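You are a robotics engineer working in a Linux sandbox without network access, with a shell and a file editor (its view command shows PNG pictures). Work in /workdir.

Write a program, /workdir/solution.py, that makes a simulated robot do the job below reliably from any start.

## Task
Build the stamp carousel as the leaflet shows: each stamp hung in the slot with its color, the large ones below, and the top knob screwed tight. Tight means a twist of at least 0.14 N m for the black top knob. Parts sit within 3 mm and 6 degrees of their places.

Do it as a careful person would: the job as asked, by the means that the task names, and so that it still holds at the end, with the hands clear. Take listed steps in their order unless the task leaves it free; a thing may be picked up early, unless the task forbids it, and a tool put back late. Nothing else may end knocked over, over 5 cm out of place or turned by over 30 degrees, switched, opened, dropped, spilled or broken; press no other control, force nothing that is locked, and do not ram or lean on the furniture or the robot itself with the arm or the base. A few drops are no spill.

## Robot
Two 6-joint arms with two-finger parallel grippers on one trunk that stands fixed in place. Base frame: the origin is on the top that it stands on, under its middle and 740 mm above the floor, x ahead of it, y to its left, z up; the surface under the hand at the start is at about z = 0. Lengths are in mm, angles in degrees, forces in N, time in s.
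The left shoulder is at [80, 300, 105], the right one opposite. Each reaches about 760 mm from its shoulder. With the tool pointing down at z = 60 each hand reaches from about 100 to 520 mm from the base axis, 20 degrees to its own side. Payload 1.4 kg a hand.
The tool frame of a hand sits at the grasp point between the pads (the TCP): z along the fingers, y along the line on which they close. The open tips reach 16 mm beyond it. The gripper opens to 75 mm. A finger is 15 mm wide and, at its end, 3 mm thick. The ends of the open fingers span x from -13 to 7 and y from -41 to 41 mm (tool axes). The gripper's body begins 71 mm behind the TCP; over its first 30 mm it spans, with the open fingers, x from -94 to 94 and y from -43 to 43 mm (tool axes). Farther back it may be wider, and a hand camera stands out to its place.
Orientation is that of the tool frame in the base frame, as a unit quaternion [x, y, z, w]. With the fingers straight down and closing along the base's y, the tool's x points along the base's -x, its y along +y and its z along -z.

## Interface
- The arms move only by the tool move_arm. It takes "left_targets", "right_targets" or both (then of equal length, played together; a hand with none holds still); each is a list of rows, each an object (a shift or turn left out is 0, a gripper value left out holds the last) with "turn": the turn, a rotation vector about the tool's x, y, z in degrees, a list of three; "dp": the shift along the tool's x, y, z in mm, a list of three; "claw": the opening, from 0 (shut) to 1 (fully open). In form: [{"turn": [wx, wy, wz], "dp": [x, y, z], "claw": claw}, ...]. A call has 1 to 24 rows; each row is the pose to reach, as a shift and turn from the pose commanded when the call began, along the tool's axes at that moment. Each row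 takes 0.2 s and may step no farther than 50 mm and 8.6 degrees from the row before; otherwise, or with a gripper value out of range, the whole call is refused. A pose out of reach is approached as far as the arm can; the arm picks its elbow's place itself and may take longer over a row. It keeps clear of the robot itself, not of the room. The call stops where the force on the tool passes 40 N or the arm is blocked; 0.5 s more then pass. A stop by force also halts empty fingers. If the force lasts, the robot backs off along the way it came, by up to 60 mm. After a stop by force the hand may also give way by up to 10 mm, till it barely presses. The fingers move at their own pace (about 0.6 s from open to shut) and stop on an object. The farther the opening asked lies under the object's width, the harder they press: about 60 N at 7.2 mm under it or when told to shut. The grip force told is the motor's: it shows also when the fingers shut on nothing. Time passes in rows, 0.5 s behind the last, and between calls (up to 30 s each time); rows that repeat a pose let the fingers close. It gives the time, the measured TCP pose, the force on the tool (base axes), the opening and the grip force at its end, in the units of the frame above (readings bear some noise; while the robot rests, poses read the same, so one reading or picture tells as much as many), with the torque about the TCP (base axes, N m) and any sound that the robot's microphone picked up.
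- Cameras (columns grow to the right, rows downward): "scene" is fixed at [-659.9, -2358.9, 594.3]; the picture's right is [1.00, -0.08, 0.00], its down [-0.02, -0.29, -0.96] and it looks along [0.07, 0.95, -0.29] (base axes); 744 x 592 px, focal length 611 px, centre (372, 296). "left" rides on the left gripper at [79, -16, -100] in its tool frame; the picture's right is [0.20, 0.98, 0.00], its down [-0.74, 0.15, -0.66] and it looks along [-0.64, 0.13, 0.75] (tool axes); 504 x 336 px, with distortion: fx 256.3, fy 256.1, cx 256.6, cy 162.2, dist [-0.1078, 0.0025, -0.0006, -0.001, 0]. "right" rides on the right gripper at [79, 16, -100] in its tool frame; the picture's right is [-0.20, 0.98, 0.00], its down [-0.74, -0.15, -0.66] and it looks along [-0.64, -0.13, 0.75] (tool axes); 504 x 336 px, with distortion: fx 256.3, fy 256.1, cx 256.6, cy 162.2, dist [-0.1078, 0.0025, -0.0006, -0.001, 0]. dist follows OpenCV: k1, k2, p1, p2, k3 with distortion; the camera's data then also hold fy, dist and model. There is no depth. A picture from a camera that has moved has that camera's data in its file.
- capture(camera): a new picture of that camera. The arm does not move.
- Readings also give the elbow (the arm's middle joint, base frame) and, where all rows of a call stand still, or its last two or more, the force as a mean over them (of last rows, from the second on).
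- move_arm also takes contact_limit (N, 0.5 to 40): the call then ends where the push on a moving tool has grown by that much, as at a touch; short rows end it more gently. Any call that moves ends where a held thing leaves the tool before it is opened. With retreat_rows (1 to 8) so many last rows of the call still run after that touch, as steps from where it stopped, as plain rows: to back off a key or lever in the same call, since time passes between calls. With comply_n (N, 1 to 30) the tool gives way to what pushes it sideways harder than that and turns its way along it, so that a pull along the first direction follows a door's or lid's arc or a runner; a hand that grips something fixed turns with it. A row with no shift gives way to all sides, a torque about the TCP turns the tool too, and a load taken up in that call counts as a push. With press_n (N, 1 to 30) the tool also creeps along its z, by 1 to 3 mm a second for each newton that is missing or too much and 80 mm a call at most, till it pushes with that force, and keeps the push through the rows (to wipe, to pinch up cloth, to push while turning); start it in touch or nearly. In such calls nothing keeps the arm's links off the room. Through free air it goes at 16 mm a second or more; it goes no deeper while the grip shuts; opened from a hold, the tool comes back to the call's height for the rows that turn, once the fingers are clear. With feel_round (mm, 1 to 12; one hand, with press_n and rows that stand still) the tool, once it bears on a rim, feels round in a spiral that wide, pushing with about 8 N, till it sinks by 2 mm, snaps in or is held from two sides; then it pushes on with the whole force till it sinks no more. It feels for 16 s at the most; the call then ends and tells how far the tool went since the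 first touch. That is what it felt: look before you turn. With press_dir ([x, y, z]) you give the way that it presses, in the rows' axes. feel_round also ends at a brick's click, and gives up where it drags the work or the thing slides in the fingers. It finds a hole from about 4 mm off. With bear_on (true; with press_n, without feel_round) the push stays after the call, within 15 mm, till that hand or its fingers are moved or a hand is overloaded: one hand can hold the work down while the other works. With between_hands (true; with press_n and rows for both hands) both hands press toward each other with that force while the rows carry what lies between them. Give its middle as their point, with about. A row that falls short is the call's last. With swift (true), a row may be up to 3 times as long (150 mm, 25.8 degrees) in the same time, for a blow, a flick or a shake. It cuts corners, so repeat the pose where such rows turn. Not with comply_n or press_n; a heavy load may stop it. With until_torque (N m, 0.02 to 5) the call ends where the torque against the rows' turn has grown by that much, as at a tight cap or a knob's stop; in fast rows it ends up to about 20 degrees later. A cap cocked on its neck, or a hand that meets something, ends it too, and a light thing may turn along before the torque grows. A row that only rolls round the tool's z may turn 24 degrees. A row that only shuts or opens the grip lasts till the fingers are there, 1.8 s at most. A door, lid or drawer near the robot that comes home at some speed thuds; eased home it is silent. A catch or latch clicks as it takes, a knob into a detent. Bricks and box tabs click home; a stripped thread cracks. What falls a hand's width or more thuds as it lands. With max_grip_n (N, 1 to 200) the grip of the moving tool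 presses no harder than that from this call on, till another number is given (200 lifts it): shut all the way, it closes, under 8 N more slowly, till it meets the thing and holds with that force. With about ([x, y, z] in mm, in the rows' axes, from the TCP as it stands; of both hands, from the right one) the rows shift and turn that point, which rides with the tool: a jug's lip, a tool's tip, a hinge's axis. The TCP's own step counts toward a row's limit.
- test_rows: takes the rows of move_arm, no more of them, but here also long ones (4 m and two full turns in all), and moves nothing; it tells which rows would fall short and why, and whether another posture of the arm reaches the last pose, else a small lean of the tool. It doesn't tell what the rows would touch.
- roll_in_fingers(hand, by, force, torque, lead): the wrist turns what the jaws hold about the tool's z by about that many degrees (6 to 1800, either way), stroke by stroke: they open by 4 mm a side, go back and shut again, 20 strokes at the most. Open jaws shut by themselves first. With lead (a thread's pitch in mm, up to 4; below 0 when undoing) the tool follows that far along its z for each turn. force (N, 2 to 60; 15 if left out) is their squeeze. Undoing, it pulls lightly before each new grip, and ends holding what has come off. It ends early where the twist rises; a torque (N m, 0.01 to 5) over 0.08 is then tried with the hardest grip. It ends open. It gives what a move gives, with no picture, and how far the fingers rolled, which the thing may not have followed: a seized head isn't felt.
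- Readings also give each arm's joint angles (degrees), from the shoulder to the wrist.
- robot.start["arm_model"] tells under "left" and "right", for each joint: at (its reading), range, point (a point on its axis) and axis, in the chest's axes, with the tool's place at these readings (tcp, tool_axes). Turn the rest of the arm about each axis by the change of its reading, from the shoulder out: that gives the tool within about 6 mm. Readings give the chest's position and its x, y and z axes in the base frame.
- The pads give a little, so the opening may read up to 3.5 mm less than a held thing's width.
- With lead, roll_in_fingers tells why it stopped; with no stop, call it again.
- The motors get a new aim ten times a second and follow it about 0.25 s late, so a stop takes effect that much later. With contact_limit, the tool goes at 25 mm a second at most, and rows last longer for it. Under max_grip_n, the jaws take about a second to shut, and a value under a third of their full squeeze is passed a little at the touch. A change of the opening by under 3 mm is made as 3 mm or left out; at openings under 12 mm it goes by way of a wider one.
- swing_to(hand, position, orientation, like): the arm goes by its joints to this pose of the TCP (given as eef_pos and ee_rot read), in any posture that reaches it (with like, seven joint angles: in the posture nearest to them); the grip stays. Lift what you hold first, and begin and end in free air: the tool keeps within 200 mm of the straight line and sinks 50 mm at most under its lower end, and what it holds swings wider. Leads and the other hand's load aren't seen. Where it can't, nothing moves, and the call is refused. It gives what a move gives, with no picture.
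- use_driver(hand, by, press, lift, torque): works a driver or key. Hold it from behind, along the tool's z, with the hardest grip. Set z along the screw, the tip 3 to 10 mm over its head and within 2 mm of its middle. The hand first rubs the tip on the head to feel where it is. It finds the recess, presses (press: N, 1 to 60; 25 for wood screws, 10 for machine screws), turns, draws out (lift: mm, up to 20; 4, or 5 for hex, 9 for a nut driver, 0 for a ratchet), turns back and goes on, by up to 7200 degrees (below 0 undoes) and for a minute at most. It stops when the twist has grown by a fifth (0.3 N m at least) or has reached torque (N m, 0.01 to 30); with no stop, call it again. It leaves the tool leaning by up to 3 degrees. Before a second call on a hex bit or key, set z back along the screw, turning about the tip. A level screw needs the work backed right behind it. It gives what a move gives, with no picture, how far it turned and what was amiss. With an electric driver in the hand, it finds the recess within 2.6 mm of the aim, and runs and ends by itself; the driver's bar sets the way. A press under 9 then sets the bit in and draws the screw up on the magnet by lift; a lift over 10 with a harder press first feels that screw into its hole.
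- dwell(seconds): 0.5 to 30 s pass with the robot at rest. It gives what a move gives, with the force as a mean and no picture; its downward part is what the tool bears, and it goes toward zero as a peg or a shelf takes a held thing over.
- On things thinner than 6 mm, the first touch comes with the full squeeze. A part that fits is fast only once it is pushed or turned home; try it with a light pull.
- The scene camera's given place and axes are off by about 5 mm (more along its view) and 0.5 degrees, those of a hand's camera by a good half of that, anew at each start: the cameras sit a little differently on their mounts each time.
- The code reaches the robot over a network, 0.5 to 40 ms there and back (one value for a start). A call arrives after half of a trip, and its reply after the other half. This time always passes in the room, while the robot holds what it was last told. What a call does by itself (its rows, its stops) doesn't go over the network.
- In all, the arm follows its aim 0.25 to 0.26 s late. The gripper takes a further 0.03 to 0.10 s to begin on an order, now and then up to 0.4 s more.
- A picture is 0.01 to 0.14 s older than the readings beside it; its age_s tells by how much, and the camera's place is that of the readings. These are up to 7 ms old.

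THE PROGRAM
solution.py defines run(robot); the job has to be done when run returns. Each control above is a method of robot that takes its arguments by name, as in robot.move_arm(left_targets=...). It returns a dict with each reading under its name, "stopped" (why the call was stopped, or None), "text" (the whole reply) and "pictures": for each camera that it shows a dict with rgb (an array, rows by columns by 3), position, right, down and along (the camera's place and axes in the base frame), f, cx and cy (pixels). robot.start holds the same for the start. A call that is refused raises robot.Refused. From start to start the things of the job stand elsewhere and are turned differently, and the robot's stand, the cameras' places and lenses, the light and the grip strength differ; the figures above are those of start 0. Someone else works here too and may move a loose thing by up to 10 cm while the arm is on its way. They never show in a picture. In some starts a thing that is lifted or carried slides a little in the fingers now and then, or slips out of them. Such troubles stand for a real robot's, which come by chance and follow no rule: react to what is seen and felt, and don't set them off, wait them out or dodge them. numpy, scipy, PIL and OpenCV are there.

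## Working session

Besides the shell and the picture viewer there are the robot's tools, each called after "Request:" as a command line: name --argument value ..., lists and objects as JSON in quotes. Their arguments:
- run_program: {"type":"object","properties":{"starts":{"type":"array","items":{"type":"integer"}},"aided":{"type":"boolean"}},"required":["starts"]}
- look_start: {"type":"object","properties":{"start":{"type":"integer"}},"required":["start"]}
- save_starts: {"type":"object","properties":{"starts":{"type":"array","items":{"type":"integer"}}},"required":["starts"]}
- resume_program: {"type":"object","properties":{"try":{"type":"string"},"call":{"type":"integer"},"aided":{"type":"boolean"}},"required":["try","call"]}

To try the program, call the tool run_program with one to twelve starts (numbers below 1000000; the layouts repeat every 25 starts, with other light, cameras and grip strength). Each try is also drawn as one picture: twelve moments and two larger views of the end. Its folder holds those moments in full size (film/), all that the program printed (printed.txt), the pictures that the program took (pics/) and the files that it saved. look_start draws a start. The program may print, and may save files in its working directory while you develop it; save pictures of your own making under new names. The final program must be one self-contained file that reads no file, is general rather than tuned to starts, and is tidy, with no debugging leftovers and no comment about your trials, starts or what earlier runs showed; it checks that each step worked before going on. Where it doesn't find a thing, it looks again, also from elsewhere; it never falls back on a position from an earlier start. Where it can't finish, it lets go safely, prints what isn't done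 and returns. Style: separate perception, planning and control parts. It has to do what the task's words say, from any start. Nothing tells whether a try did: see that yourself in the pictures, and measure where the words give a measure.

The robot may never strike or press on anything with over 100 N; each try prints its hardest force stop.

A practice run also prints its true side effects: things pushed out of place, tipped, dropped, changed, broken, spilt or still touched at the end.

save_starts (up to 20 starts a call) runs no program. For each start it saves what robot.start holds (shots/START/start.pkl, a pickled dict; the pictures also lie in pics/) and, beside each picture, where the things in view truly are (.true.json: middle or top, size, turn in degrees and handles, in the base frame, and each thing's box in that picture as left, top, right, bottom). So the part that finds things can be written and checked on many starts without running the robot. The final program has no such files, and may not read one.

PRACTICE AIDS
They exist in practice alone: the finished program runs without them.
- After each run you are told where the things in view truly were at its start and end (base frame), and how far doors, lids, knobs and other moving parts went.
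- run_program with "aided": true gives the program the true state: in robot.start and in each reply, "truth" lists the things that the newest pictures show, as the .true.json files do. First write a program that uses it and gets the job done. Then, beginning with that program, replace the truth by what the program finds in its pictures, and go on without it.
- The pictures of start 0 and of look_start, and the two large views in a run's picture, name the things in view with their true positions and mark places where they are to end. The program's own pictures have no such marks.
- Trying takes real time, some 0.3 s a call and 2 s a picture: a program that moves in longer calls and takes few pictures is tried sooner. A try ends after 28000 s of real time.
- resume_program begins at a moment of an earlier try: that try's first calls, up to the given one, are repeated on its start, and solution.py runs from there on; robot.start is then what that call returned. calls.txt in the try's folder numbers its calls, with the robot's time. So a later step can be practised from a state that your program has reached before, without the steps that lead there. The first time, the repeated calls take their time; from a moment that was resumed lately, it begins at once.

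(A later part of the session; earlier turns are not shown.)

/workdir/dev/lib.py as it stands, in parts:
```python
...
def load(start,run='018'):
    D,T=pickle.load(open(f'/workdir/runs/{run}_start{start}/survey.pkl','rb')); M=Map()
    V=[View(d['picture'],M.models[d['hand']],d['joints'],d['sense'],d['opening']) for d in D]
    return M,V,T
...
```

Request:
run_program --starts '[715,720,800,801,802,803,804,805,806,807,808,809]'

```text
start 715: the program ran to its end; ended at 1642 s after 829 calls; force stops 0; side effects: none; picture: runs/076_start715/film.png
truly, at the start (base frame, mm): long wooden sleeve middle [428.0, 232.0, 33.0], turned -110.0 degrees; large stamp wheel middle [424.0, 383.0, 15.0], turned -69.0 degrees; large red stamp middle [423.0, 534.0, 32.0], turned 167.0 degrees; large blue stamp middle [180.0, 438.0, 32.0], turned -118.0 degrees; large yellow stamp middle [121.0, 129.0, 32.0], turned 168.0 degrees; large green stamp middle [283.0, 534.0, 32.0], turned 177.0 degrees; large teal stamp middle [307.0, 23.0, 32.0], turned 2.0 degrees; large orange stamp middle [470.0, 109.0, 32.0], turned -166.0 degrees; short wooden sleeve middle [484.0, 175.0, 23.0], turned 96.0 degrees; small stamp wheel middle [448.0, -123.0, 15.0], turned 84.0 degrees; small black stamp middle [90.0, -134.0, 29.0], turned 169.0 degrees; small orange stamp middle [187.0, 110.0, 29.0], turned 141.0 degrees; small green stamp middle [170.0, 165.0, 29.0], turned -3.0 degrees; small red stamp middle [388.0, 4.0, 29.0], turned -105.0 degrees; small blue stamp middle [196.0, -169.0, 29.0], turned 168.0 degrees; small yellow stamp middle [118.0, 11.0, 29.0], turned 21.0 degrees
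truly, at the end (base frame, mm): long wooden sleeve middle [333.0, 141.0, 51.0], turned -129.0 degrees; large stamp wheel middle [333.0, 141.0, 98.0], turned -37.0 degrees; large red stamp middle [390.0, 97.0, 75.0], turned 52.0 degrees; large blue stamp middle [402.0, 150.0, 75.0], turned 98.0 degrees; large yellow stamp middle [375.0, 197.0, 75.0], turned 143.0 degrees; large purple stamp middle [324.0, 210.0, 75.0], turned -172.0 degrees; large green stamp middle [278.0, 184.0, 75.0], turned -126.0 degrees; large pink stamp middle [264.0, 131.0, 75.0], turned -81.0 degrees; large teal stamp middle [292.0, 86.0, 75.0], turned -38.0 degrees; large orange stamp middle [343.0, 72.0, 75.0], turned 8.0 degrees; small stamp wheel middle [334.0, 141.0, 173.0], turned 176.0 degrees; small black stamp middle [283.0, 144.0, 153.0], turned -93.0 degrees; small orange stamp middle [305.0, 99.0, 153.0], turned -34.0 degrees; small green stamp middle [356.0, 95.0, 153.0], turned 23.0 degrees; small red stamp middle [385.0, 138.0, 153.0], turned 87.0 degrees; small blue stamp middle [363.0, 183.0, 153.0], turned 147.0 degrees
Trying again: the label of the small red stamp faces inward.
The carousel is built and its knob is tight.

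start 720: the program ran to its end; ended at 1724 s after 856 calls; force stops 0; side effects: none; picture: runs/076_start720/film.png
truly, at the start (base frame, mm): long wooden sleeve middle [493.0, -46.0, 33.0], turned -76.0 degrees; large stamp wheel middle [421.0, 227.0, 15.0], turned -14.0 degrees; large blue stamp middle [362.0, 399.0, 32.0], turned -59.0 degrees; large yellow stamp middle [272.0, 303.0, 32.0], turned -138.0 degrees; large purple stamp middle [230.0, 139.0, 32.0], turned -84.0 degrees; large pink stamp middle [376.0, 479.0, 32.0], turned -13.0 degrees; large teal stamp middle [185.0, 227.0, 32.0], turned 72.0 degrees; large orange stamp middle [177.0, 418.0, 32.0], turned 142.0 degrees; short wooden sleeve middle [440.0, -5.0, 23.0], turned 113.0 degrees; small stamp wheel middle [445.0, -218.0, 15.0], turned -76.0 degrees; small black stamp middle [199.0, -245.0, 29.0], turned 6.0 degrees; small orange stamp middle [157.0, 133.0, 29.0], turned 136.0 degrees; small green stamp middle [474.0, 86.0, 29.0], turned 127.0 degrees; small red stamp middle [224.0, 12.0, 29.0], turned 7.0 degrees; small blue stamp middle [186.0, -205.0, 29.0], turned 154.0 degrees; small yellow stamp middle [150.0, -53.0, 29.0], turned -97.0 degrees
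truly, at the end (base frame, mm): large stamp wheel middle [331.0, 40.0, 98.0], turned -145.0 degrees; large red stamp middle [274.0, -1.0, 75.0], turned -56.0 degrees; large blue stamp middle [319.0, -28.0, 75.0], turned -10.0 degrees; large yellow stamp middle [371.0, -17.0, 75.0], turned 34.0 degrees; large purple stamp middle [399.0, 28.0, 75.0], turned 81.0 degrees; large green stamp middle [388.0, 79.0, 75.0], turned 124.0 degrees; large pink stamp middle [344.0, 107.0, 75.0], turned 171.0 degrees; large teal stamp middle [291.0, 97.0, 75.0], turned -146.0 degrees; large orange stamp middle [262.0, 52.0, 75.0], turned -100.0 degrees; short wooden sleeve middle [332.0, 40.0, 136.0], turned 61.0 degrees; small stamp wheel middle [332.0, 39.0, 173.0], turned 12.0 degrees; small black stamp middle [382.0, 50.0, 153.0], turned 103.0 degrees; small orange stamp middle [347.0, 88.0, 153.0], turned 162.0 degrees; small green stamp middle [298.0, 77.0, 153.0], turned -139.0 degrees; small red stamp middle [282.0, 28.0, 153.0], turned -78.0 degrees; small blue stamp middle [317.0, -10.0, 153.0], turned -20.0 degrees
Trying again: the large wheel is not where it was.
The carousel is built and its knob is tight.

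start 800: the program ran to its end; ended at 1686 s after 839 calls; force stops 0; side effects: none; picture: runs/076_start800/film.png
truly, at the start (base frame, mm): long wooden sleeve middle [277.0, -287.0, 33.0], turned -9.0 degrees; large stamp wheel middle [438.0, 73.0, 15.0], turned -72.0 degrees; large yellow stamp middle [213.0, 30.0, 32.0], turned 156.0 degrees; large purple stamp middle [283.0, 103.0, 32.0], turned -103.0 degrees; large green stamp middle [375.0, 272.0, 32.0], turned -136.0 degrees; large pink stamp middle [245.0, 157.0, 32.0], turned -7.0 degrees; large orange stamp middle [161.0, 132.0, 32.0], turned -164.0 degrees; short wooden sleeve middle [456.0, -121.0, 23.0], turned 109.0 degrees; small stamp wheel middle [419.0, -390.0, 15.0], turned 91.0 degrees; small black stamp middle [218.0, -483.0, 29.0], turned -131.0 degrees; small orange stamp middle [378.0, -497.0, 29.0], turned -32.0 degrees; small red stamp middle [228.0, -353.0, 29.0], turned -9.0 degrees; small blue stamp middle [469.0, -272.0, 29.0], turned 21.0 degrees; small yellow stamp middle [181.0, -372.0, 29.0], turned 177.0 degrees; brass collar middle [115.0, -22.0, 4.0], turned -42.0 degrees; black top knob middle [324.0, -280.0, 15.0], turned -4.0 degrees
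truly, at the end (base frame, mm): long wooden sleeve middle [333.0, -159.0, 51.0], turned 18.0 degrees; large stamp wheel middle [332.0, -158.0, 98.0], turned 82.0 degrees; large red stamp middle [342.0, -90.0, 75.0], turned 173.0 degrees; large blue stamp middle [291.0, -103.0, 75.0], turned -143.0 degrees; large yellow stamp middle [264.0, -148.0, 75.0], turned -98.0 degrees; large purple stamp middle [276.0, -200.0, 75.0], turned -52.0 degrees; large green stamp middle [324.0, -227.0, 75.0], turned -8.0 degrees; large pink stamp middle [374.0, -214.0, 75.0], turned 37.0 degrees; large teal stamp middle [400.0, -169.0, 75.0], turned 83.0 degrees; large orange stamp middle [388.0, -117.0, 75.0], turned 127.0 degrees; short wooden sleeve middle [332.0, -159.0, 136.0], turned 94.0 degrees; small stamp wheel middle [332.0, -159.0, 173.0], turned 66.0 degrees; small black stamp middle [354.0, -113.0, 153.0], turned 157.0 degrees; small orange stamp middle [302.0, -117.0, 153.0], turned -145.0 degrees; small green stamp middle [281.0, -163.0, 153.0], turned -84.0 degrees; small red stamp middle [312.0, -206.0, 153.0], turned -25.0 degrees
Trying again: the large green stamp faces another way.
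Trying again: the large green stamp faces another way.
The carousel is built and its knob is tight.

start 801: the program ran to its end; ended at 1706 s after 862 calls; force stops 0; side effects: none; picture: runs/076_start801/film.png
truly, at the start (base frame, mm): long wooden sleeve middle [399.0, 21.0, 33.0], turned 35.0 degrees; large stamp wheel middle [395.0, 345.0, 15.0], turned -85.0 degrees; large blue stamp middle [361.0, 571.0, 32.0], turned -74.0 degrees; large purple stamp middle [234.0, 300.0, 32.0], turned -46.0 degrees; large green stamp middle [200.0, 187.0, 32.0], turned 57.0 degrees; large pink stamp middle [375.0, 504.0, 32.0], turned 77.0 degrees; large teal stamp middle [216.0, -74.0, 32.0], turned 139.0 degrees; large orange stamp middle [131.0, 175.0, 32.0], turned -74.0 degrees; short wooden sleeve middle [491.0, 216.0, 23.0], turned 70.0 degrees; small stamp wheel middle [402.0, -100.0, 15.0], turned -17.0 degrees; small orange stamp middle [106.0, -112.0, 29.0], turned -84.0 degrees; small green stamp middle [241.0, 98.0, 29.0], turned 117.0 degrees; small red stamp middle [244.0, -3.0, 29.0], turned -15.0 degrees; small blue stamp middle [288.0, 36.0, 29.0], turned -68.0 degrees; small yellow stamp middle [473.0, 34.0, 29.0], turned 111.0 degrees; brass collar middle [460.0, 148.0, 4.0], turned 132.0 degrees
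truly, at the end (base frame, mm): large stamp wheel middle [335.0, 140.0, 98.0], turned -135.0 degrees; large blue stamp middle [334.0, 71.0, 75.0], turned 0.0 degrees; large yellow stamp middle [384.0, 91.0, 75.0], turned 45.0 degrees; large purple stamp middle [404.0, 140.0, 75.0], turned 90.0 degrees; large teal stamp middle [285.0, 189.0, 75.0], turned -136.0 degrees; large orange stamp middle [264.0, 141.0, 75.0], turned -91.0 degrees; small stamp wheel middle [335.0, 140.0, 173.0], turned 102.0 degrees; small black stamp middle [324.0, 191.0, 153.0], turned -167.0 degrees; small orange stamp middle [286.0, 157.0, 153.0], turned -106.0 degrees; small green stamp middle [296.0, 105.0, 153.0], turned -48.0 degrees; small red stamp middle [345.0, 89.0, 153.0], turned 12.0 degrees; small blue stamp middle [383.0, 124.0, 153.0], turned 73.0 degrees; brass collar middle [335.0, 140.0, 192.0], turned 175.0 degrees; black top knob middle [335.0, 140.0, 212.0], turned -144.0 degrees; yellow tab card middle [297.0, -382.0, 14.0], turned 0.0 degrees; green tab card middle [297.0, -296.0, 14.0], turned 0.0 degrees
Trying again: the large wheel is not where it was.
The carousel is built and its knob is tight.

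start 802: the program ran to its end; ended at 1822 s after 887 calls; force stops 0; side effects: none; picture: runs/076_start802/film.png
truly, at the start (base frame, mm): long wooden sleeve middle [476.0, -91.0, 33.0], turned -72.0 degrees; large stamp wheel middle [418.0, 87.0, 15.0], turned -61.0 degrees; large red stamp middle [202.0, 120.0, 32.0], turned -40.0 degrees; large blue stamp middle [287.0, 244.0, 32.0], turned -133.0 degrees; large yellow stamp middle [193.0, 195.0, 32.0], turned 139.0 degrees; large purple stamp middle [360.0, 257.0, 32.0], turned 30.0 degrees; large teal stamp middle [175.0, -56.0, 32.0], turned -137.0 degrees; large orange stamp middle [248.0, -6.0, 32.0], turned -179.0 degrees; short wooden sleeve middle [306.0, -420.0, 23.0], turned 98.0 degrees; small stamp wheel middle [450.0, -395.0, 15.0], turned -70.0 degrees; small black stamp middle [303.0, -279.0, 29.0], turned 1.0 degrees; small orange stamp middle [217.0, -438.0, 29.0], turned -146.0 degrees; small green stamp middle [379.0, -275.0, 29.0], turned -148.0 degrees; small red stamp middle [432.0, -105.0, 29.0], turned 9.0 degrees; small blue stamp middle [258.0, -523.0, 29.0], turned 25.0 degrees; small yellow stamp middle [428.0, -243.0, 29.0], turned -115.0 degrees
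truly, at the end (base frame, mm): long wooden sleeve middle [332.0, -159.0, 51.0], turned -170.0 degrees; large stamp wheel middle [332.0, -159.0, 98.0], turned 36.0 degrees; large red stamp middle [388.0, -118.0, 75.0], turned 127.0 degrees; large blue stamp middle [343.0, -90.0, 75.0], turned 171.0 degrees; large yellow stamp middle [290.0, -103.0, 75.0], turned -144.0 degrees; large purple stamp middle [263.0, -148.0, 75.0], turned -99.0 degrees; large green stamp middle [275.0, -199.0, 75.0], turned -49.0 degrees; large pink stamp middle [321.0, -227.0, 75.0], turned -10.0 degrees; large teal stamp middle [374.0, -215.0, 75.0], turned 36.0 degrees; large orange stamp middle [400.0, -170.0, 75.0], turned 81.0 degrees; short wooden sleeve middle [332.0, -159.0, 136.0], turned 132.0 degrees; small stamp wheel middle [332.0, -159.0, 173.0], turned -142.0 degrees; small black stamp middle [293.0, -191.0, 153.0], turned -53.0 degrees; small orange stamp middle [339.0, -209.0, 153.0], turned 7.0 degrees; small green stamp middle [381.0, -179.0, 153.0], turned 68.0 degrees; small red stamp middle [373.0, -127.0, 153.0], turned 128.0 degrees
Trying again: the wheel is not to be seen.
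The carousel is built and its knob is tight.

start 803: the program ran to its end; ended at 1793 s after 892 calls; force stops 0; side effects: none; picture: runs/076_start803/film.png
truly, at the start (base frame, mm): long wooden sleeve middle [462.0, 149.0, 33.0], turned 68.0 degrees; large stamp wheel middle [424.0, 380.0, 15.0], turned -82.0 degrees; large red stamp middle [135.0, 217.0, 32.0], turned 7.0 degrees; large blue stamp middle [204.0, 440.0, 32.0], turned 66.0 degrees; large yellow stamp middle [301.0, 26.0, 32.0], turned -92.0 degrees; large purple stamp middle [105.0, 473.0, 32.0], turned -73.0 degrees; large pink stamp middle [274.0, 565.0, 32.0], turned 101.0 degrees; large teal stamp middle [214.0, 81.0, 32.0], turned -81.0 degrees; large orange stamp middle [183.0, 330.0, 32.0], turned 102.0 degrees; short wooden sleeve middle [221.0, 10.0, 23.0], turned -107.0 degrees; small stamp wheel middle [415.0, -24.0, 15.0], turned 82.0 degrees; small black stamp middle [245.0, -122.0, 29.0], turned 37.0 degrees; small orange stamp middle [315.0, -164.0, 29.0], turned 161.0 degrees; small green stamp middle [110.0, -44.0, 29.0], turned -28.0 degrees; small red stamp middle [150.0, 23.0, 29.0], turned -152.0 degrees; small blue stamp middle [416.0, -177.0, 29.0], turned 11.0 degrees
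truly, at the end (base frame, mm): long wooden sleeve middle [334.0, 142.0, 51.0], turned 106.0 degrees; large stamp wheel middle [334.0, 143.0, 98.0], turned -171.0 degrees; large red stamp middle [265.0, 132.0, 75.0], turned -81.0 degrees; large blue stamp middle [293.0, 87.0, 75.0], turned -37.0 degrees; large yellow stamp middle [346.0, 75.0, 75.0], turned 10.0 degrees; large teal stamp middle [324.0, 211.0, 75.0], turned -170.0 degrees; large orange stamp middle [278.0, 183.0, 75.0], turned -127.0 degrees; small stamp wheel middle [334.0, 143.0, 173.0], turned 155.0 degrees; small black stamp middle [287.0, 165.0, 153.0], turned -115.0 degrees; small orange stamp middle [291.0, 114.0, 153.0], turned -55.0 degrees; small green stamp middle [338.0, 92.0, 153.0], turned 4.0 degrees; small red stamp middle [380.0, 122.0, 153.0], turned 64.0 degrees; small blue stamp middle [375.0, 173.0, 153.0], turned 127.0 degrees; small yellow stamp middle [329.0, 194.0, 153.0], turned -174.0 degrees; brass collar middle [334.0, 143.0, 192.0], turned -65.0 degrees; black top knob middle [334.0, 143.0, 212.0], turned -88.0 degrees
Trying again: the hand would come too near the robot's body.
The carousel is built and its knob is tight.

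start 804: the program ran to its end; ended at 1809 s after 886 calls; force stops 0; side effects: none; picture: runs/076_start804/film.png
truly, at the start (base frame, mm): long wooden sleeve middle [462.0, -169.0, 33.0], turned 41.0 degrees; large stamp wheel middle [421.0, 36.0, 15.0], turned 179.0 degrees; large red stamp middle [288.0, -16.0, 32.0], turned -158.0 degrees; large blue stamp middle [205.0, 187.0, 32.0], turned 130.0 degrees; large yellow stamp middle [472.0, 219.0, 32.0], turned 43.0 degrees; large purple stamp middle [203.0, -147.0, 32.0], turned -19.0 degrees; large pink stamp middle [370.0, 310.0, 32.0], turned 166.0 degrees; large teal stamp middle [196.0, 100.0, 32.0], turned 152.0 degrees; large orange stamp middle [160.0, 270.0, 32.0], turned 92.0 degrees; short wooden sleeve middle [244.0, -234.0, 23.0], turned -19.0 degrees; small stamp wheel middle [402.0, -424.0, 15.0], turned 90.0 degrees; small black stamp middle [208.0, -412.0, 29.0], turned 29.0 degrees; small orange stamp middle [195.0, -229.0, 29.0], turned 113.0 degrees; small green stamp middle [170.0, -367.0, 29.0], turned 18.0 degrees; small blue stamp middle [227.0, -331.0, 29.0], turned 176.0 degrees; small yellow stamp middle [400.0, -309.0, 29.0], turned -18.0 degrees
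truly, at the end (base frame, mm): long wooden sleeve middle [334.0, -160.0, 51.0], turned 36.0 degrees; large stamp wheel middle [334.0, -159.0, 98.0], turned 82.0 degrees; large red stamp middle [345.0, -90.0, 75.0], turned 172.0 degrees; large blue stamp middle [293.0, -104.0, 75.0], turned -143.0 degrees; large yellow stamp middle [265.0, -149.0, 75.0], turned -98.0 degrees; large purple stamp middle [280.0, -202.0, 75.0], turned -54.0 degrees; large green stamp middle [326.0, -228.0, 75.0], turned -8.0 degrees; large pink stamp middle [377.0, -215.0, 75.0], turned 38.0 degrees; large teal stamp middle [404.0, -169.0, 75.0], turned 82.0 degrees; large orange stamp middle [390.0, -118.0, 75.0], turned 126.0 degrees; short wooden sleeve middle [334.0, -160.0, 136.0], turned -60.0 degrees; small stamp wheel middle [333.0, -160.0, 173.0], turned -9.0 degrees; small black stamp middle [384.0, -167.0, 153.0], turned 81.0 degrees; small orange stamp middle [365.0, -119.0, 153.0], turned 140.0 degrees; small green stamp middle [315.0, -111.0, 153.0], turned -158.0 degrees; small red stamp middle [283.0, -152.0, 153.0], turned -99.0 degrees
The carousel is built and its knob is tight.

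start 805: the program ran to its end; ended at 1956 s after 962 calls; force stops 0; side effects: none; picture: runs/076_start805/film.png
truly, at the start (base frame, mm): large stamp wheel middle [433.0, 225.0, 15.0], turned -92.0 degrees; large red stamp middle [183.0, 35.0, 32.0], turned -171.0 degrees; large yellow stamp middle [353.0, 85.0, 32.0], turned -11.0 degrees; large purple stamp middle [257.0, 192.0, 32.0], turned -160.0 degrees; large green stamp middle [249.0, 273.0, 32.0], turned -137.0 degrees; large pink stamp middle [142.0, 271.0, 32.0], turned 175.0 degrees; large teal stamp middle [118.0, 137.0, 32.0], turned -50.0 degrees; large orange stamp middle [255.0, 103.0, 32.0], turned 157.0 degrees; short wooden sleeve middle [238.0, -109.0, 23.0], turned -112.0 degrees; small stamp wheel middle [419.0, -278.0, 15.0], turned -95.0 degrees; small black stamp middle [332.0, -133.0, 29.0], turned -37.0 degrees; small orange stamp middle [271.0, -167.0, 29.0], turned 105.0 degrees; small red stamp middle [85.0, -140.0, 29.0], turned 107.0 degrees; small blue stamp middle [453.0, 31.0, 29.0], turned -171.0 degrees; small yellow stamp middle [98.0, -38.0, 29.0], turned -73.0 degrees; brass collar middle [473.0, -118.0, 4.0], turned 1.0 degrees
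truly, at the end (base frame, mm): large stamp wheel middle [334.0, -9.0, 98.0], turned -165.0 degrees; large red stamp middle [267.0, -27.0, 75.0], turned -75.0 degrees; large blue stamp middle [298.0, -69.0, 75.0], turned -29.0 degrees; large yellow stamp middle [351.0, -76.0, 75.0], turned 14.0 degrees; large purple stamp middle [394.0, -44.0, 75.0], turned 59.0 degrees; large green stamp middle [401.0, 8.0, 75.0], turned 104.0 degrees; large teal stamp middle [318.0, 58.0, 75.0], turned -164.0 degrees; large orange stamp middle [274.0, 26.0, 75.0], turned -121.0 degrees; small stamp wheel middle [334.0, -9.0, 173.0], turned -129.0 degrees; small black stamp middle [301.0, -48.0, 153.0], turned -39.0 degrees; small orange stamp middle [352.0, -57.0, 153.0], turned 19.0 degrees; small green stamp middle [384.0, -18.0, 153.0], turned 79.0 degrees; small red stamp middle [368.0, 30.0, 153.0], turned 141.0 degrees; small blue stamp middle [317.0, 39.0, 153.0], turned -158.0 degrees; small yellow stamp middle [283.0, -2.0, 153.0], turned -99.0 degrees; brass collar middle [334.0, -9.0, 192.0], turned 16.0 degrees
Trying again: the long sleeve sticks on the post.
Trying again: the hand would come too near the robot's body.
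Trying again: the hand would come too near the robot's body.
The carousel is built and its knob is tight.

start 806: the program ran to its end; ended at 1809 s after 905 calls; force stops 0; side effects: none; picture: runs/076_start806/film.png
truly, at the start (base frame, mm): long wooden sleeve middle [389.0, -147.0, 33.0], turned -24.0 degrees; large stamp wheel middle [454.0, 260.0, 15.0], turned -80.0 degrees; large red stamp middle [286.0, 144.0, 32.0], turned 24.0 degrees; large blue stamp middle [277.0, 347.0, 32.0], turned 88.0 degrees; large purple stamp middle [188.0, 199.0, 32.0], turned 134.0 degrees; large green stamp middle [417.0, 412.0, 32.0], turned 13.0 degrees; large pink stamp middle [180.0, 258.0, 32.0], turned 84.0 degrees; large orange stamp middle [215.0, 81.0, 32.0], turned -63.0 degrees; short wooden sleeve middle [460.0, 92.0, 23.0], turned 71.0 degrees; small stamp wheel middle [454.0, -294.0, 15.0], turned -5.0 degrees; small orange stamp middle [486.0, -47.0, 29.0], turned -144.0 degrees; small green stamp middle [140.0, -298.0, 29.0], turned -172.0 degrees; small blue stamp middle [159.0, -49.0, 29.0], turned -54.0 degrees; small yellow stamp middle [340.0, -104.0, 29.0], turned -54.0 degrees; black top knob middle [341.0, -303.0, 15.0], turned -49.0 degrees; binder front cover middle [465.0, -446.0, 16.0], turned 0.0 degrees
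truly, at the end (base frame, mm): large stamp wheel middle [334.0, -10.0, 98.0], turned 30.0 degrees; large pink stamp middle [317.0, -77.0, 75.0], turned -19.0 degrees; large teal stamp middle [369.0, -70.0, 75.0], turned 29.0 degrees; large orange stamp middle [401.0, -29.0, 75.0], turned 75.0 degrees; small stamp wheel middle [335.0, -11.0, 173.0], turned 118.0 degrees; small black stamp middle [312.0, 35.0, 153.0], turned -152.0 degrees; small orange stamp middle [284.0, -8.0, 153.0], turned -93.0 degrees; small green stamp middle [308.0, -54.0, 153.0], turned -31.0 degrees; small red stamp middle [360.0, -56.0, 153.0], turned 26.0 degrees; black top knob middle [335.0, -11.0, 212.0], turned 15.0 degrees; green tab card middle [297.0, -446.0, 14.0], turned 0.0 degrees; yellow tab card middle [297.0, -532.0, 14.0], turned 0.0 degrees; card rest middle [290.0, -532.0, 7.0], turned -90.0 degrees; binder front cover middle [465.0, -446.0, 16.0], turned 0.0 degrees; blue tab card middle [297.0, -618.0, 14.0], turned 0.0 degrees; orange tab card middle [472.0, -532.0, 14.0], turned 0.0 degrees
The carousel is built and its knob is tight.

start 807: the program ran to its end; ended at 2186 s after 1162 calls; force stops 0; side effects: none; picture: runs/076_start807/film.png
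truly, at the start (base frame, mm): long wooden sleeve middle [513.0, 421.0, 33.0], turned 117.0 degrees; large stamp wheel middle [407.0, 865.0, 15.0], turned 88.0 degrees; large red stamp middle [365.0, 667.0, 32.0], turned -15.0 degrees; large blue stamp middle [156.0, 401.0, 32.0], turned 75.0 degrees; large yellow stamp middle [218.0, 611.0, 32.0], turned -89.0 degrees; large purple stamp middle [67.0, 616.0, 32.0], turned 124.0 degrees; large green stamp middle [72.0, 744.0, 32.0], turned -13.0 degrees; large pink stamp middle [285.0, 593.0, 32.0], turned -148.0 degrees; large teal stamp middle [365.0, 540.0, 32.0], turned -120.0 degrees; large orange stamp middle [215.0, 475.0, 32.0], turned 100.0 degrees; short wooden sleeve middle [431.0, 680.0, 23.0], turned -49.0 degrees; small stamp wheel middle [328.0, 275.0, 15.0], turned -89.0 degrees; small black stamp middle [153.0, 179.0, 29.0], turned -65.0 degrees; small orange stamp middle [359.0, 140.0, 29.0], turned -162.0 degrees; small green stamp middle [190.0, 319.0, 29.0], turned -11.0 degrees; small red stamp middle [510.0, 377.0, 29.0], turned 81.0 degrees
truly, at the end (base frame, mm): large stamp wheel middle [327.0, 436.0, 98.0], turned 23.0 degrees; large purple stamp middle [263.0, 462.0, 75.0], turned -112.0 degrees; large green stamp middle [263.0, 409.0, 75.0], turned -68.0 degrees; large pink stamp middle [301.0, 371.0, 75.0], turned -22.0 degrees; large teal stamp middle [353.0, 372.0, 75.0], turned 24.0 degrees; large orange stamp middle [391.0, 410.0, 75.0], turned 67.0 degrees; small stamp wheel middle [327.0, 436.0, 173.0], turned 90.0 degrees; small black stamp middle [327.0, 487.0, 153.0], turned 178.0 degrees; small orange stamp middle [284.0, 462.0, 153.0], turned -121.0 degrees; small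 green stamp middle [282.0, 410.0, 153.0], turned -60.0 degrees; small red stamp middle [327.0, 385.0, 153.0], turned 1.0 degrees; small blue stamp middle [372.0, 411.0, 153.0], turned 60.0 degrees; small yellow stamp middle [371.0, 462.0, 153.0], turned 119.0 degrees; brass collar middle [327.0, 436.0, 192.0], turned 107.0 degrees; black top knob middle [327.0, 436.0, 212.0], turned 49.0 degrees; binder back board middle [325.0, -326.0, 41.0], turned -90.0 degrees
Trying again: the fingers missed the small wheel.
Trying again: the small wheel is not where it was.
The carousel is built and its knob is tight.

start 808: the program ran to its end; ended at 1746 s after 869 calls; force stops 0; side effects: none; picture: runs/076_start808/film.png
truly, at the start (base frame, mm): long wooden sleeve middle [210.0, 156.0, 33.0], turned -41.0 degrees; large stamp wheel middle [400.0, 468.0, 15.0], turned -177.0 degrees; large red stamp middle [243.0, 463.0, 32.0], turned 2.0 degrees; large blue stamp middle [273.0, 337.0, 32.0], turned -170.0 degrees; large yellow stamp middle [470.0, 602.0, 32.0], turned -23.0 degrees; large purple stamp middle [145.0, 485.0, 32.0], turned -161.0 degrees; large green stamp middle [54.0, 443.0, 32.0], turned -92.0 degrees; large pink stamp middle [325.0, 692.0, 32.0], turned 55.0 degrees; large orange stamp middle [267.0, 661.0, 32.0], turned 78.0 degrees; short wooden sleeve middle [468.0, 70.0, 23.0], turned 87.0 degrees; small stamp wheel middle [516.0, -58.0, 15.0], turned 90.0 degrees; small black stamp middle [119.0, -51.0, 29.0], turned 16.0 degrees; small orange stamp middle [229.0, 222.0, 29.0], turned 163.0 degrees; small green stamp middle [319.0, 41.0, 29.0], turned -93.0 degrees; small red stamp middle [340.0, -83.0, 29.0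], turned 122.0 degrees; small blue stamp middle [262.0, 40.0, 29.0], turned 97.0 degrees
truly, at the end (base frame, mm): large stamp wheel middle [334.0, 242.0, 98.0], turned -58.0 degrees; large red stamp middle [371.0, 184.0, 75.0], turned 33.0 degrees; large green stamp middle [298.0, 302.0, 75.0], turned -148.0 degrees; large pink stamp middle [266.0, 258.0, 75.0], turned -104.0 degrees; large teal stamp middle [275.0, 207.0, 75.0], turned -58.0 degrees; large orange stamp middle [318.0, 175.0, 75.0], turned -13.0 degrees; small stamp wheel middle [333.0, 242.0, 173.0], turned -168.0 degrees; small black stamp middle [282.0, 232.0, 153.0], turned -78.0 degrees; small orange stamp middle [317.0, 194.0, 153.0], turned -19.0 degrees; small green stamp middle [367.0, 204.0, 153.0], turned 40.0 degrees; small red stamp middle [384.0, 253.0, 153.0], turned 101.0 degrees; small blue stamp middle [350.0, 291.0, 153.0], turned 162.0 degrees; small yellow stamp middle [299.0, 281.0, 153.0], turned -140.0 degrees; brass collar middle [333.0, 242.0, 192.0], turned 143.0 degrees; black top knob middle [333.0, 242.0, 212.0], turned -25.0 degrees; blue tab card middle [297.0, -368.0, 14.0], turned 0.0 degrees
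Trying again: the small blue stamp faces another way.
Trying again: the fingers missed the collar.
Trying again: the collar is not where it was.
The carousel is built and its knob is tight.

start 809: the program ran to its end; ended at 1837 s after 916 calls; force stops 0; side effects: none; picture: runs/076_start809/film.png
truly, at the start (base frame, mm): long wooden sleeve middle [463.0, 63.0, 33.0], turned -177.0 degrees; large stamp wheel middle [411.0, 439.0, 15.0], turned -10.0 degrees; large red stamp middle [449.0, 238.0, 32.0], turned 23.0 degrees; large blue stamp middle [203.0, 539.0, 32.0], turned 123.0 degrees; large yellow stamp middle [248.0, -16.0, 32.0], turned -12.0 degrees; large green stamp middle [180.0, 175.0, 32.0], turned 136.0 degrees; large pink stamp middle [140.0, 378.0, 32.0], turned 160.0 degrees; large teal stamp middle [310.0, 275.0, 32.0], turned 110.0 degrees; large orange stamp middle [174.0, 270.0, 32.0], turned 80.0 degrees; short wooden sleeve middle [378.0, 50.0, 23.0], turned 96.0 degrees; small stamp wheel middle [429.0, -57.0, 15.0], turned 89.0 degrees; small black stamp middle [371.0, -194.0, 29.0], turned 82.0 degrees; small orange stamp middle [205.0, -220.0, 29.0], turned 44.0 degrees; small green stamp middle [52.0, -83.0, 29.0], turned 123.0 degrees; small blue stamp middle [274.0, -143.0, 29.0], turned -118.0 degrees; small yellow stamp middle [505.0, 131.0, 29.0], turned 73.0 degrees
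truly, at the end (base frame, mm): long wooden sleeve middle [334.0, 140.0, 51.0], turned 177.0 degrees; large stamp wheel middle [335.0, 140.0, 98.0], turned 174.0 degrees; large red stamp middle [266.0, 148.0, 75.0], turned -95.0 degrees; large blue stamp middle [281.0, 95.0, 75.0], turned -51.0 degrees; large yellow stamp middle [328.0, 70.0, 75.0], turned -5.0 degrees; large purple stamp middle [378.0, 86.0, 75.0], turned 39.0 degrees; large green stamp middle [403.0, 133.0, 75.0], turned 83.0 degrees; large pink stamp middle [388.0, 184.0, 75.0], turned 128.0 degrees; large teal stamp middle [341.0, 209.0, 75.0], turned 176.0 degrees; large orange stamp middle [290.0, 193.0, 75.0], turned -139.0 degrees; short wooden sleeve middle [334.0, 141.0, 136.0], turned -144.0 degrees; small stamp wheel middle [335.0, 140.0, 173.0], turned -81.0 degrees; small black stamp middle [343.0, 90.0, 153.0], turned 10.0 degrees; small orange stamp middle [383.0, 122.0, 153.0], turned 68.0 degrees; small green stamp middle [376.0, 172.0, 153.0], turned 129.0 degrees; small red stamp middle [326.0, 190.0, 153.0], turned -171.0 degrees
Trying again: the large wheel is not where it was.
The carousel is built and its knob is tight.
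```

```bash
cd /workdir; ls runs/076_start715 runs/076_start715/film; cat dev/rp5.py | head -40; cat dev/mm.py; sed -n 1,120p src/l_skills.py
```

```text
runs/076_start715:
calls.txt
film
film.png
pics
printed.txt
solution.py

runs/076_start715/film:
00_0s.png
01_54s.png
02_95s.png
03_161s.png
04_250s.png
05_389s.png
06_544s.png
07_791s.png
08_926s.png
09_1144s.png
10_1339s.png
11_1642s.png
from rp2 import *
sc,V=survey('073_start720',[(12,27),(37,50),(55,69),(78,89),(94,105),(110,110)],131)
foot=sc.one('foot'); P=foot.pose.copy()
for v in V:
    row=[]
    for d in ((0,0),(10,0),(-10,0),(0,10)):
        foot.place=Place(shifted(P,[*d,0])); n=len(sc.map.sightings)
        fit=sc.sight(v,foot,4)
        if fit: row.append(f'{fit.support:.2f}/{fit.samples} {((v.pose@fit.pose)-P)[:2,3].round()}')
    if row: print(v.n,v.model.hand[0],*row)
for views in (V[:8],V[:14],V[:32],V):
    foot.place=Place(P); sc.parts=[p for p in sc.parts if p.kind in WHEELS] if len(views)<33 else sc.parts
    c=sc.candidates(views,'foot',table_grid((200,450),(-100,200),3),5); print([(round(s,2),(p.pose-P)[:2,3]) for s,p,k in c if s>0.5])
import sys,glob
from PIL import Image, ImageDraw
run,out,cols=sys.argv[1],sys.argv[2],int(sys.argv[3]); fs=sys.argv[4:]
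ims=[Image.open(glob.glob(f'/workdir/runs/{run}/pics/{int(f):03d}_*.png')[0]).convert('RGB').rotate(180) for f in fs]
W=Image.new('RGB',(504*cols,336*((len(ims)-1)//cols+1)))
for i,im in enumerate(ims):
    ImageDraw.Draw(im).text((4,4),fs[i],fill=(255,255,0)); W.paste(im,(504*(i%cols),336*(i//cols)))
W.save(out)


# ======================================================================================
# Control: what the hands can do. Each skill checks its result and raises Trouble otherwise.
# ======================================================================================

class Hands:
    """Moving, looking, taking and leaving."""

    def __init__(self, robot):
        self.robot, self.scene = robot, Scene()
        self.arms = {hand: Arm(robot, hand, model) for hand, model in self.scene.map.models.items()}
        self.planner, self.active = Planner(self.scene, self.arms), None

    def look(self, arm, reply=None):
        picture = (reply or self.robot.capture(camera=arm.hand))["pictures"][arm.hand]
        return View(picture, arm.model, arm.joints, arm.sense, arm.opening)

    def drive(self, arm, joints, end):
        if arm is not self.active:
            self.active = arm
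            arm.synchronize()
        route = self.planner.route(arm, joints) if joint_room(joints) > 0.5 else None
        if route is None:
            raise Trouble("no clear way")
        arm.follow(route, end=end)

    def park(self, arm):
        if abs(arm.joints - parked(arm.hand)).max() > 6:
            self.drive(arm, parked(arm.hand), "roughly")

    def travel(self, arm, tool, end="rest"):
        """Brings the tool to a pose through free air, with the other arm out of the way."""
        self.park(self.arms[OTHER[arm.hand]])
        self.planner.last = (arm.hand, tool)
        self.drive(arm, arm.model.joints(tool), end)

    def look_from(self, hand, tool):
        arm = self.arms[hand]
        if arm.opening > 2 * SHUT:
            arm.grip(SHUT)
        self.travel(arm, tool, "roughly")
        return self.look(arm)

    def look_closely(self, point, facing=None):
        """A close picture of a point, each time from another side."""
        view = self.look_from(*self.planner.close_look(point, facing))
        self.planner.shun()
        return view

    def has_hold(self, arm, part):
        return -3.5 < arm.opening - GRIPS[part.kind].width < (5.5 if lean_of(part.pose) > 45 else 3.5)

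    def close_on(self, arm, part, pose):
        """Grips the part that is at this pose."""
        grip = GRIPS[part.kind]
        arm.grip(0, grip.force)
        if not self.has_hold(arm, part):
            arm.grip(grip.narrow_opening)
            raise Trouble(f"the fingers missed the {part}")
        offset = inverse(arm.pose) @ pose
        part.place = Attached(arm, shifted(offset, apply(offset, [grip.height * UP])[0] * [0, -1, 0]))
        part.fitted, arm.friction.payload = False, grip.weight

    def look_at_held(self, arm, part, shape=None):
        """A picture in which the part's seat in the fingers has been measured anew."""
        view = self.look(arm)
        if not self.has_hold(arm, part):
            raise Trouble(f"the {part} left the fingers")
        if not part.askew:
            self.scene.measure_held(view, part, shape)
        return view

    def release(self, arm, opening):
        self.scene.settle(self.scene.held_by(arm))
        arm.friction.payload = 0.0
        arm.grip(opening)

    def notice_loss(self, arm):
        """Tells whether the arm has just lost what it held."""
        part = self.scene.held_by(arm)
        if part and not self.has_hold(arm, part):
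            self.release(arm, GRIPS[part.kind].narrow_opening)
            return True
        return False

    @contextmanager
    def way_out(self, arm, *poses):
        """Leaves a narrow place through these poses if something goes wrong in it."""
        try:
            yield
        except Trouble:
            if self.notice_loss(arm):
                poses = [shifted(arm.pose, max(poses[-1][2, 3] - arm.pose[2, 3], 15) * UP)]
            arm.slide(*poses, end="roughly")
            raise

    def look_down_way(self, arm, tool, way):
        """Looks at the table under the tool's pose from as high on the way up as shows it."""
        slant, rise = WAYS[way][:2]
        poses = lifted(tool, slant, np.linspace(rise, min(rise, 27), 4))
        sights = apply(inverse(poses @ arm.model.mount), [tool[:3, 3] * [1, 1, 0]])[:, 0]
        arm.slide(poses[np.argmax(np.r_[-sights[:-1, 1] < 0.56 * sights[:-1, 2], True])], speed=20)
        return self.look(arm)

    def confirm(self, view, part):
        """The pose of a resting part in this picture; if it is not there, it is sought in it."""
        self.scene.review(view, skip=part)
        pose = part.pose if view.model.hides(view.joints, part.centre) else self.scene.measure(view, part)
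        if pose is None:
            part.lost = not self.scene.refind([view], part, 125, 0.66)
            raise Trouble(f"the {part} is not where it was")
        return pose

    def confirm_from_elsewhere(self, part):
        """Checks on a part that the taking arm will hide from its own camera, if any hand can see it."""
        try:
            view = self.look_closely(part.centre)
        except Trouble:
            return
```

View /workdir/runs/076_start802/film.png

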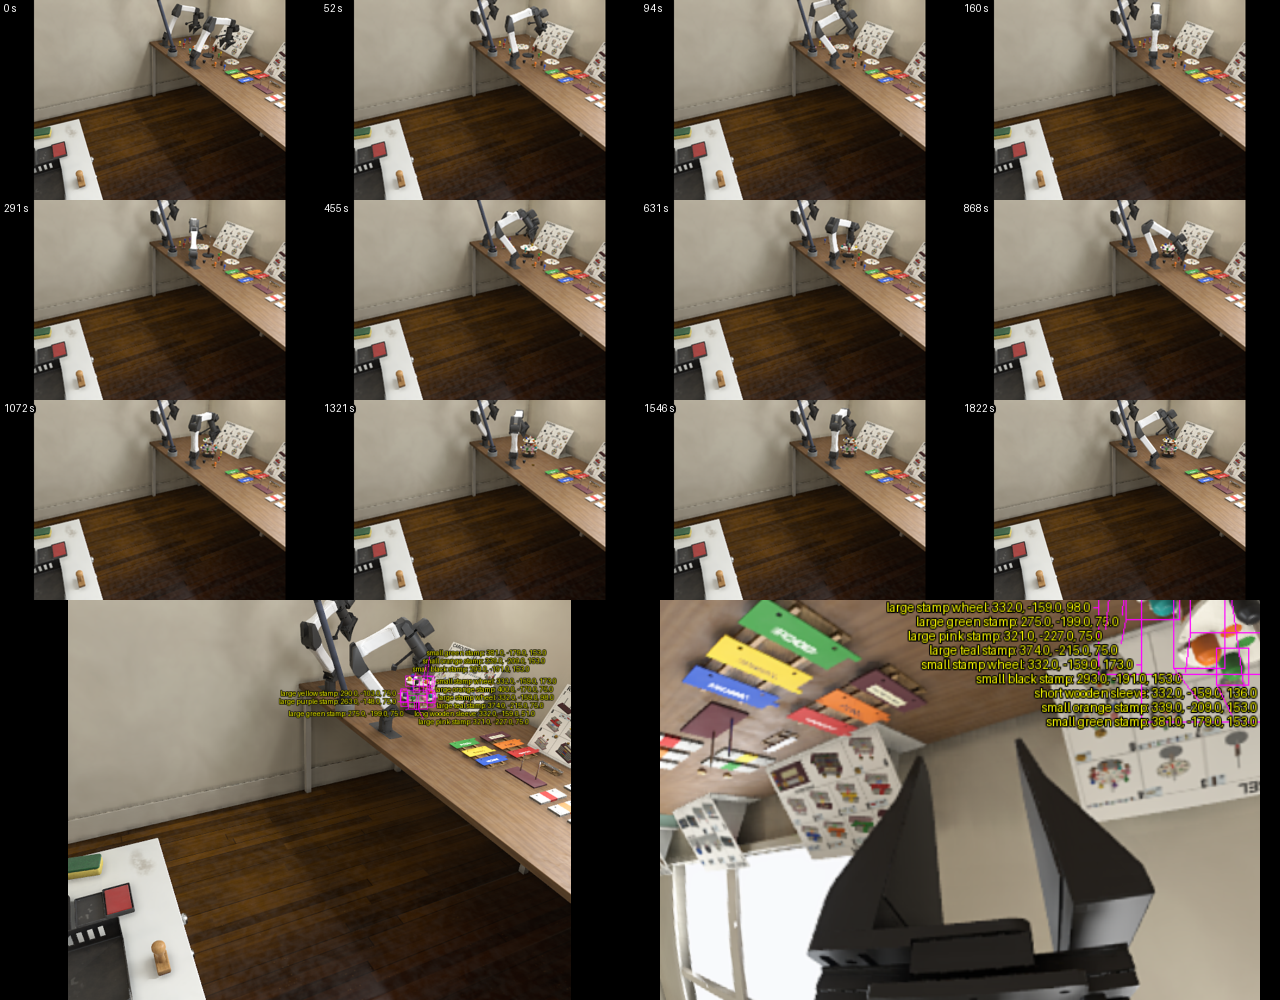

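```bash
cd /workdir; sed -n 300,345p runs/076_start802/calls.txt | cut -c1-150; ls runs/076_start802/pics | sed -n 100,112p; cat runs/076_start802/pics/3[0-4]*.json | head -c 600; grep -n "def side_look" -A22 src/h_plan.py; sed -n 1,40p dev/rp2.py
```

```text
300 633.7 s move_arm
301 634.6 s move_arm
302 636.0 s move_arm
303 636.9 s move_arm
304 638.9 s move_arm
305 638.9 s capture
306 640.4 s move_arm
307 641.6 s move_arm
308 647.1 s move_arm
309 650.0 s move_arm
310 650.1 s capture
311 650.3 s test_rows
312 653.1 s move_arm
313 655.4 s move_arm
314 657.1 s move_arm
315 657.1 s capture
316 662.5 s move_arm
317 665.4 s move_arm
318 665.4 s capture
319 669.2 s move_arm
320 669.2 s capture
321 672.4 s move_arm
322 673.3 s move_arm
323 674.6 s move_arm
324 675.6 s move_arm
325 678.1 s move_arm
326 678.1 s capture
327 680.5 s move_arm
328 685.5 s move_arm
329 685.5 s capture
330 688.3 s move_arm
331 690.0 s move_arm
332 694.0 s move_arm
333 699.3 s move_arm
334 704.6 s move_arm
335 707.8 s move_arm
336 707.8 s capture
337 712.2 s move_arm
338 712.2 s capture
339 714.5 s move_arm
340 715.4 s move_arm
341 716.7 s move_arm
342 721.7 s move_arm
343 722.5 s swing_to
344 727.8 s move_arm
345 727.8 s capture
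204_left.png
208_left.json
208_left.png
213_left.json
213_left.png
217_left.json
217_left.png
219_left.json
219_left.png
228_right.json
228_right.png
232_right.json
232_right.png
{"position": [117.3, -110.4, 155.2], "right": [0.1849, 0.9628, 0.1972], "down": [0.0972, -0.2175, 0.9712], "along": [0.978, -0.1604, -0.1339], "f": 256.3, "cx": 256.6, "cy": 162.2, "fy": 256.1, "dist": [-0.1078, 0.0025, -0.0006, -0.001, 0], "model": "radial", "age_s": 0.028}{"position": [205.7, -231.4, 193.8], "right": [-0.8172, 0.5723, 0.0684], "down": [0.2794, 0.2894, 0.9155], "along": [0.5041, 0.7673, -0.3963], "f": 256.3, "cx": 256.6, "cy": 162.2, "fy": 256.1, "dist": [-0.1078, 0.0025, -0.0006, -0.001, 0], "model": "radial", "age_s": 0.023}{"position": [199.5, -46.2, 173.7], "right": [0.05508:    def side_look(self, stamp):
509-        """A hand and the pose of its tool for a look under the wheel at the block of a hanging stamp."""
510-        def sight(rays):
511-            slope = (np.arcsin(unit(rays)[:, 2]) / RAD - 34) / 8
512-            aside = abs(wrap(heading(rays) - self.slot_heading(stamp))) / 45
513-            costs = slope ** 2 + aside ** 2 + np.linalg.norm(rays, axis=1) / 50
514-            return np.where(aside + 0.5 * np.maximum(slope, 0) < 1.5, costs, np.inf)
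515-
516-        tools = aimed_tools(stamp.centre, HEADINGS, (20, 28, 35, 42, 50), (42, 60, 85))
517-        return self.lookout(tools, stamp.pose[:3, 3] + 9 * UP, 11, sight)
518-
519-    def route(self, arm, goal):
520-        """A clear path of the joints for an arm with what it holds, or None."""
521-        other, part = self.arms[OTHER[arm.hand]], self.scene.held_by(arm)
522-        floor = ROUTE_FLOOR if self.scene.one("foot") else POST_TOP + 7
523-        space = self.space(arm.hand, [part], floor=floor, other_joints=other.joints)
524-        load = apply(part.place.offset, part.shape.cloud) if part else None
525-        routes = (find_route(space, arm.joints, goal, arm.opening, load, margin) for margin in (22, 12))
526-        return next((route for route in routes if route is not None), None)
from rp import *
def survey(run, groups, last):
    pics=pictures(run); sc=Scene(); prev={}; V=[]
    for p in pics:
        if p[0]>last: break
        V.append(view(sc,p,prev.get(p[1]),75 if p[0]==0 else 3)); prev[p[1]]=p[3]
    views=V[:2]; sc.find_wheels(views)
    stretch=lambda: sc.pose[1,3]+np.array([-450,560]) if sc.one('foot') else (-700,1100)
    for lo,hi in groups:
        new=[v for v in V if lo<=v.n<=hi]; views+=new; sc.find_wheels(new); sc.discover(views,['foot'],stretch(),0.66)
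        print(hi,[(str(p),p.pose[:2,3]) for p in sc.parts])
    sc.discover(views,Job.LOOSE_KINDS,stretch(),0.7); print(sc.missing(),sc.pose[:2,3])
    for v in V:
        if v not in views:
            views.append(v); sc.review(v); sc.discover(views,Job.LOOSE_KINDS,stretch(),0.7); print(v.n,sc.missing(),sc.pose[:2,3])
    sc.discover(views,Job.LOOSE_KINDS,stretch(),0.58)
    return sc,V
if __name__=='__main__':
    sc,V=survey('073_start720',[(12,27),(37,50),(55,69),(78,89),(94,105),(110,110)],131)
    print([(str(p),p.pose[:2,3].round()) for p in sc.parts])
    for h,m in sc.map.models.items(): print(h,m.errors[:12])
    f=sc.one('foot')
    for s in sc.map.sightings:
        if s.place is f.place:
            seen=s.model.camera(s.joints,s.sense)@inverse(s.back); print(s.model.hand,s.joints.round(),seen[:3,3],round(lean_of(seen),1))
```

```bash
cd /workdir/dev; cat > hung.py <<'E'
import sys,glob,json,numpy as np,cv2
def tiles(run,post,w=88):
    calls=[l.split() for l in open(run+'/calls.txt') if l[0].isdigit()]
    P=[]
    for f in sorted(glob.glob(run+'/pics/*.json'),key=lambda f:int(f.split('/')[-1].split('_')[0])):
        n,h=f.split('/')[-1][:-5].split('_'); 
        if h=='scene' or int(n)==0: continue
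        j=json.load(open(f)); R=np.array([j['right'],j['down'],j['along']]).T; s=1 if h=='left' else -1
        M=np.array([[0.2*s,.98,0],[-.74,.15*s,-.66],[-.64,.13*s,.75]]).T; T=R@M.T
        P.append(dict(n=int(n),f=f[:-5]+'.png',j=j,R=R,C=np.array(j['position']),tcp=np.array(j['position'])-T@[79,-16*s,-100]))
    out=[]
    for a,b in zip(P,P[1:]):
        r=np.linalg.norm(a['tcp'][:2]-post); z=a['tcp'][2]
        kind='L' if 52<r<92 and 85<z<125 else 'S' if 35<r<72 and 160<z<200 else None
        if kind and b['n']-a['n']>=5 and np.linalg.norm(b['C'][:2]-post)<300:
            d=(a['tcp'][:2]-post)/r; X=np.r_[post+d*(70 if kind=='L' else 52),68 if kind=='L' else 148]; p=b['R'].T@(X-b['C'])
            if p[2]<40: continue
            u=p[:2]/p[2]; u=u*(1-.1078*u@u)*b['j']['f']+[b['j']['cx'],b['j']['cy']]; s=w/(95*b['j']['f']/p[2])
            up=b['R'].T@[0,0,1.]; v=up[:2]-p[:2]/p[2]*up[2]; ang=np.degrees(np.arctan2(v[0],-v[1]))
            A=cv2.getRotationMatrix2D(tuple(u),ang,s); A[:,2]+=np.array([w/2,w/2])-u
            im=cv2.warpAffine(cv2.imread(b['f']),A,(w,w),flags=cv2.INTER_AREA); im=np.clip(im*(200/max(np.percentile(im,90),60)),0,255).astype(np.uint8)
            cv2.putText(im,str(b['n']),(1,9),0,.32,(0,255,255),1); out.append(im)
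    return out
if __name__=='__main__':
    rows=[]; w=100
    for a in sys.argv[2:]:
        s,x,y=a.split(','); t=tiles(f'/workdir/runs/{sys.argv[1]}_start{s}',np.array([float(x),float(y)]),w); print(s,len(t)); t=t[-18:]
        h=np.zeros((w,30,3),np.uint8); cv2.putText(h,s,(0,50),0,.45,(255,255,255),1); rows.append(np.hstack([h]+t+[np.zeros((w,w,3),np.uint8)]*(18-len(t))))
    cv2.imwrite('/tmp/m.png',np.vstack(rows))
E
python3 hung.py 076 715,333,141 720,332,40 800,332,-159 801,335,140 802,332,-159 803,334,143 804,334,-160 805,334,-9 806,334,-10 807,327,436 808,333,242 809,335,140
```

```text
715 16
720 16
800 16
801 15
802 20
803 19
804 16
805 18
806 19
807 16
808 14
809 17
```

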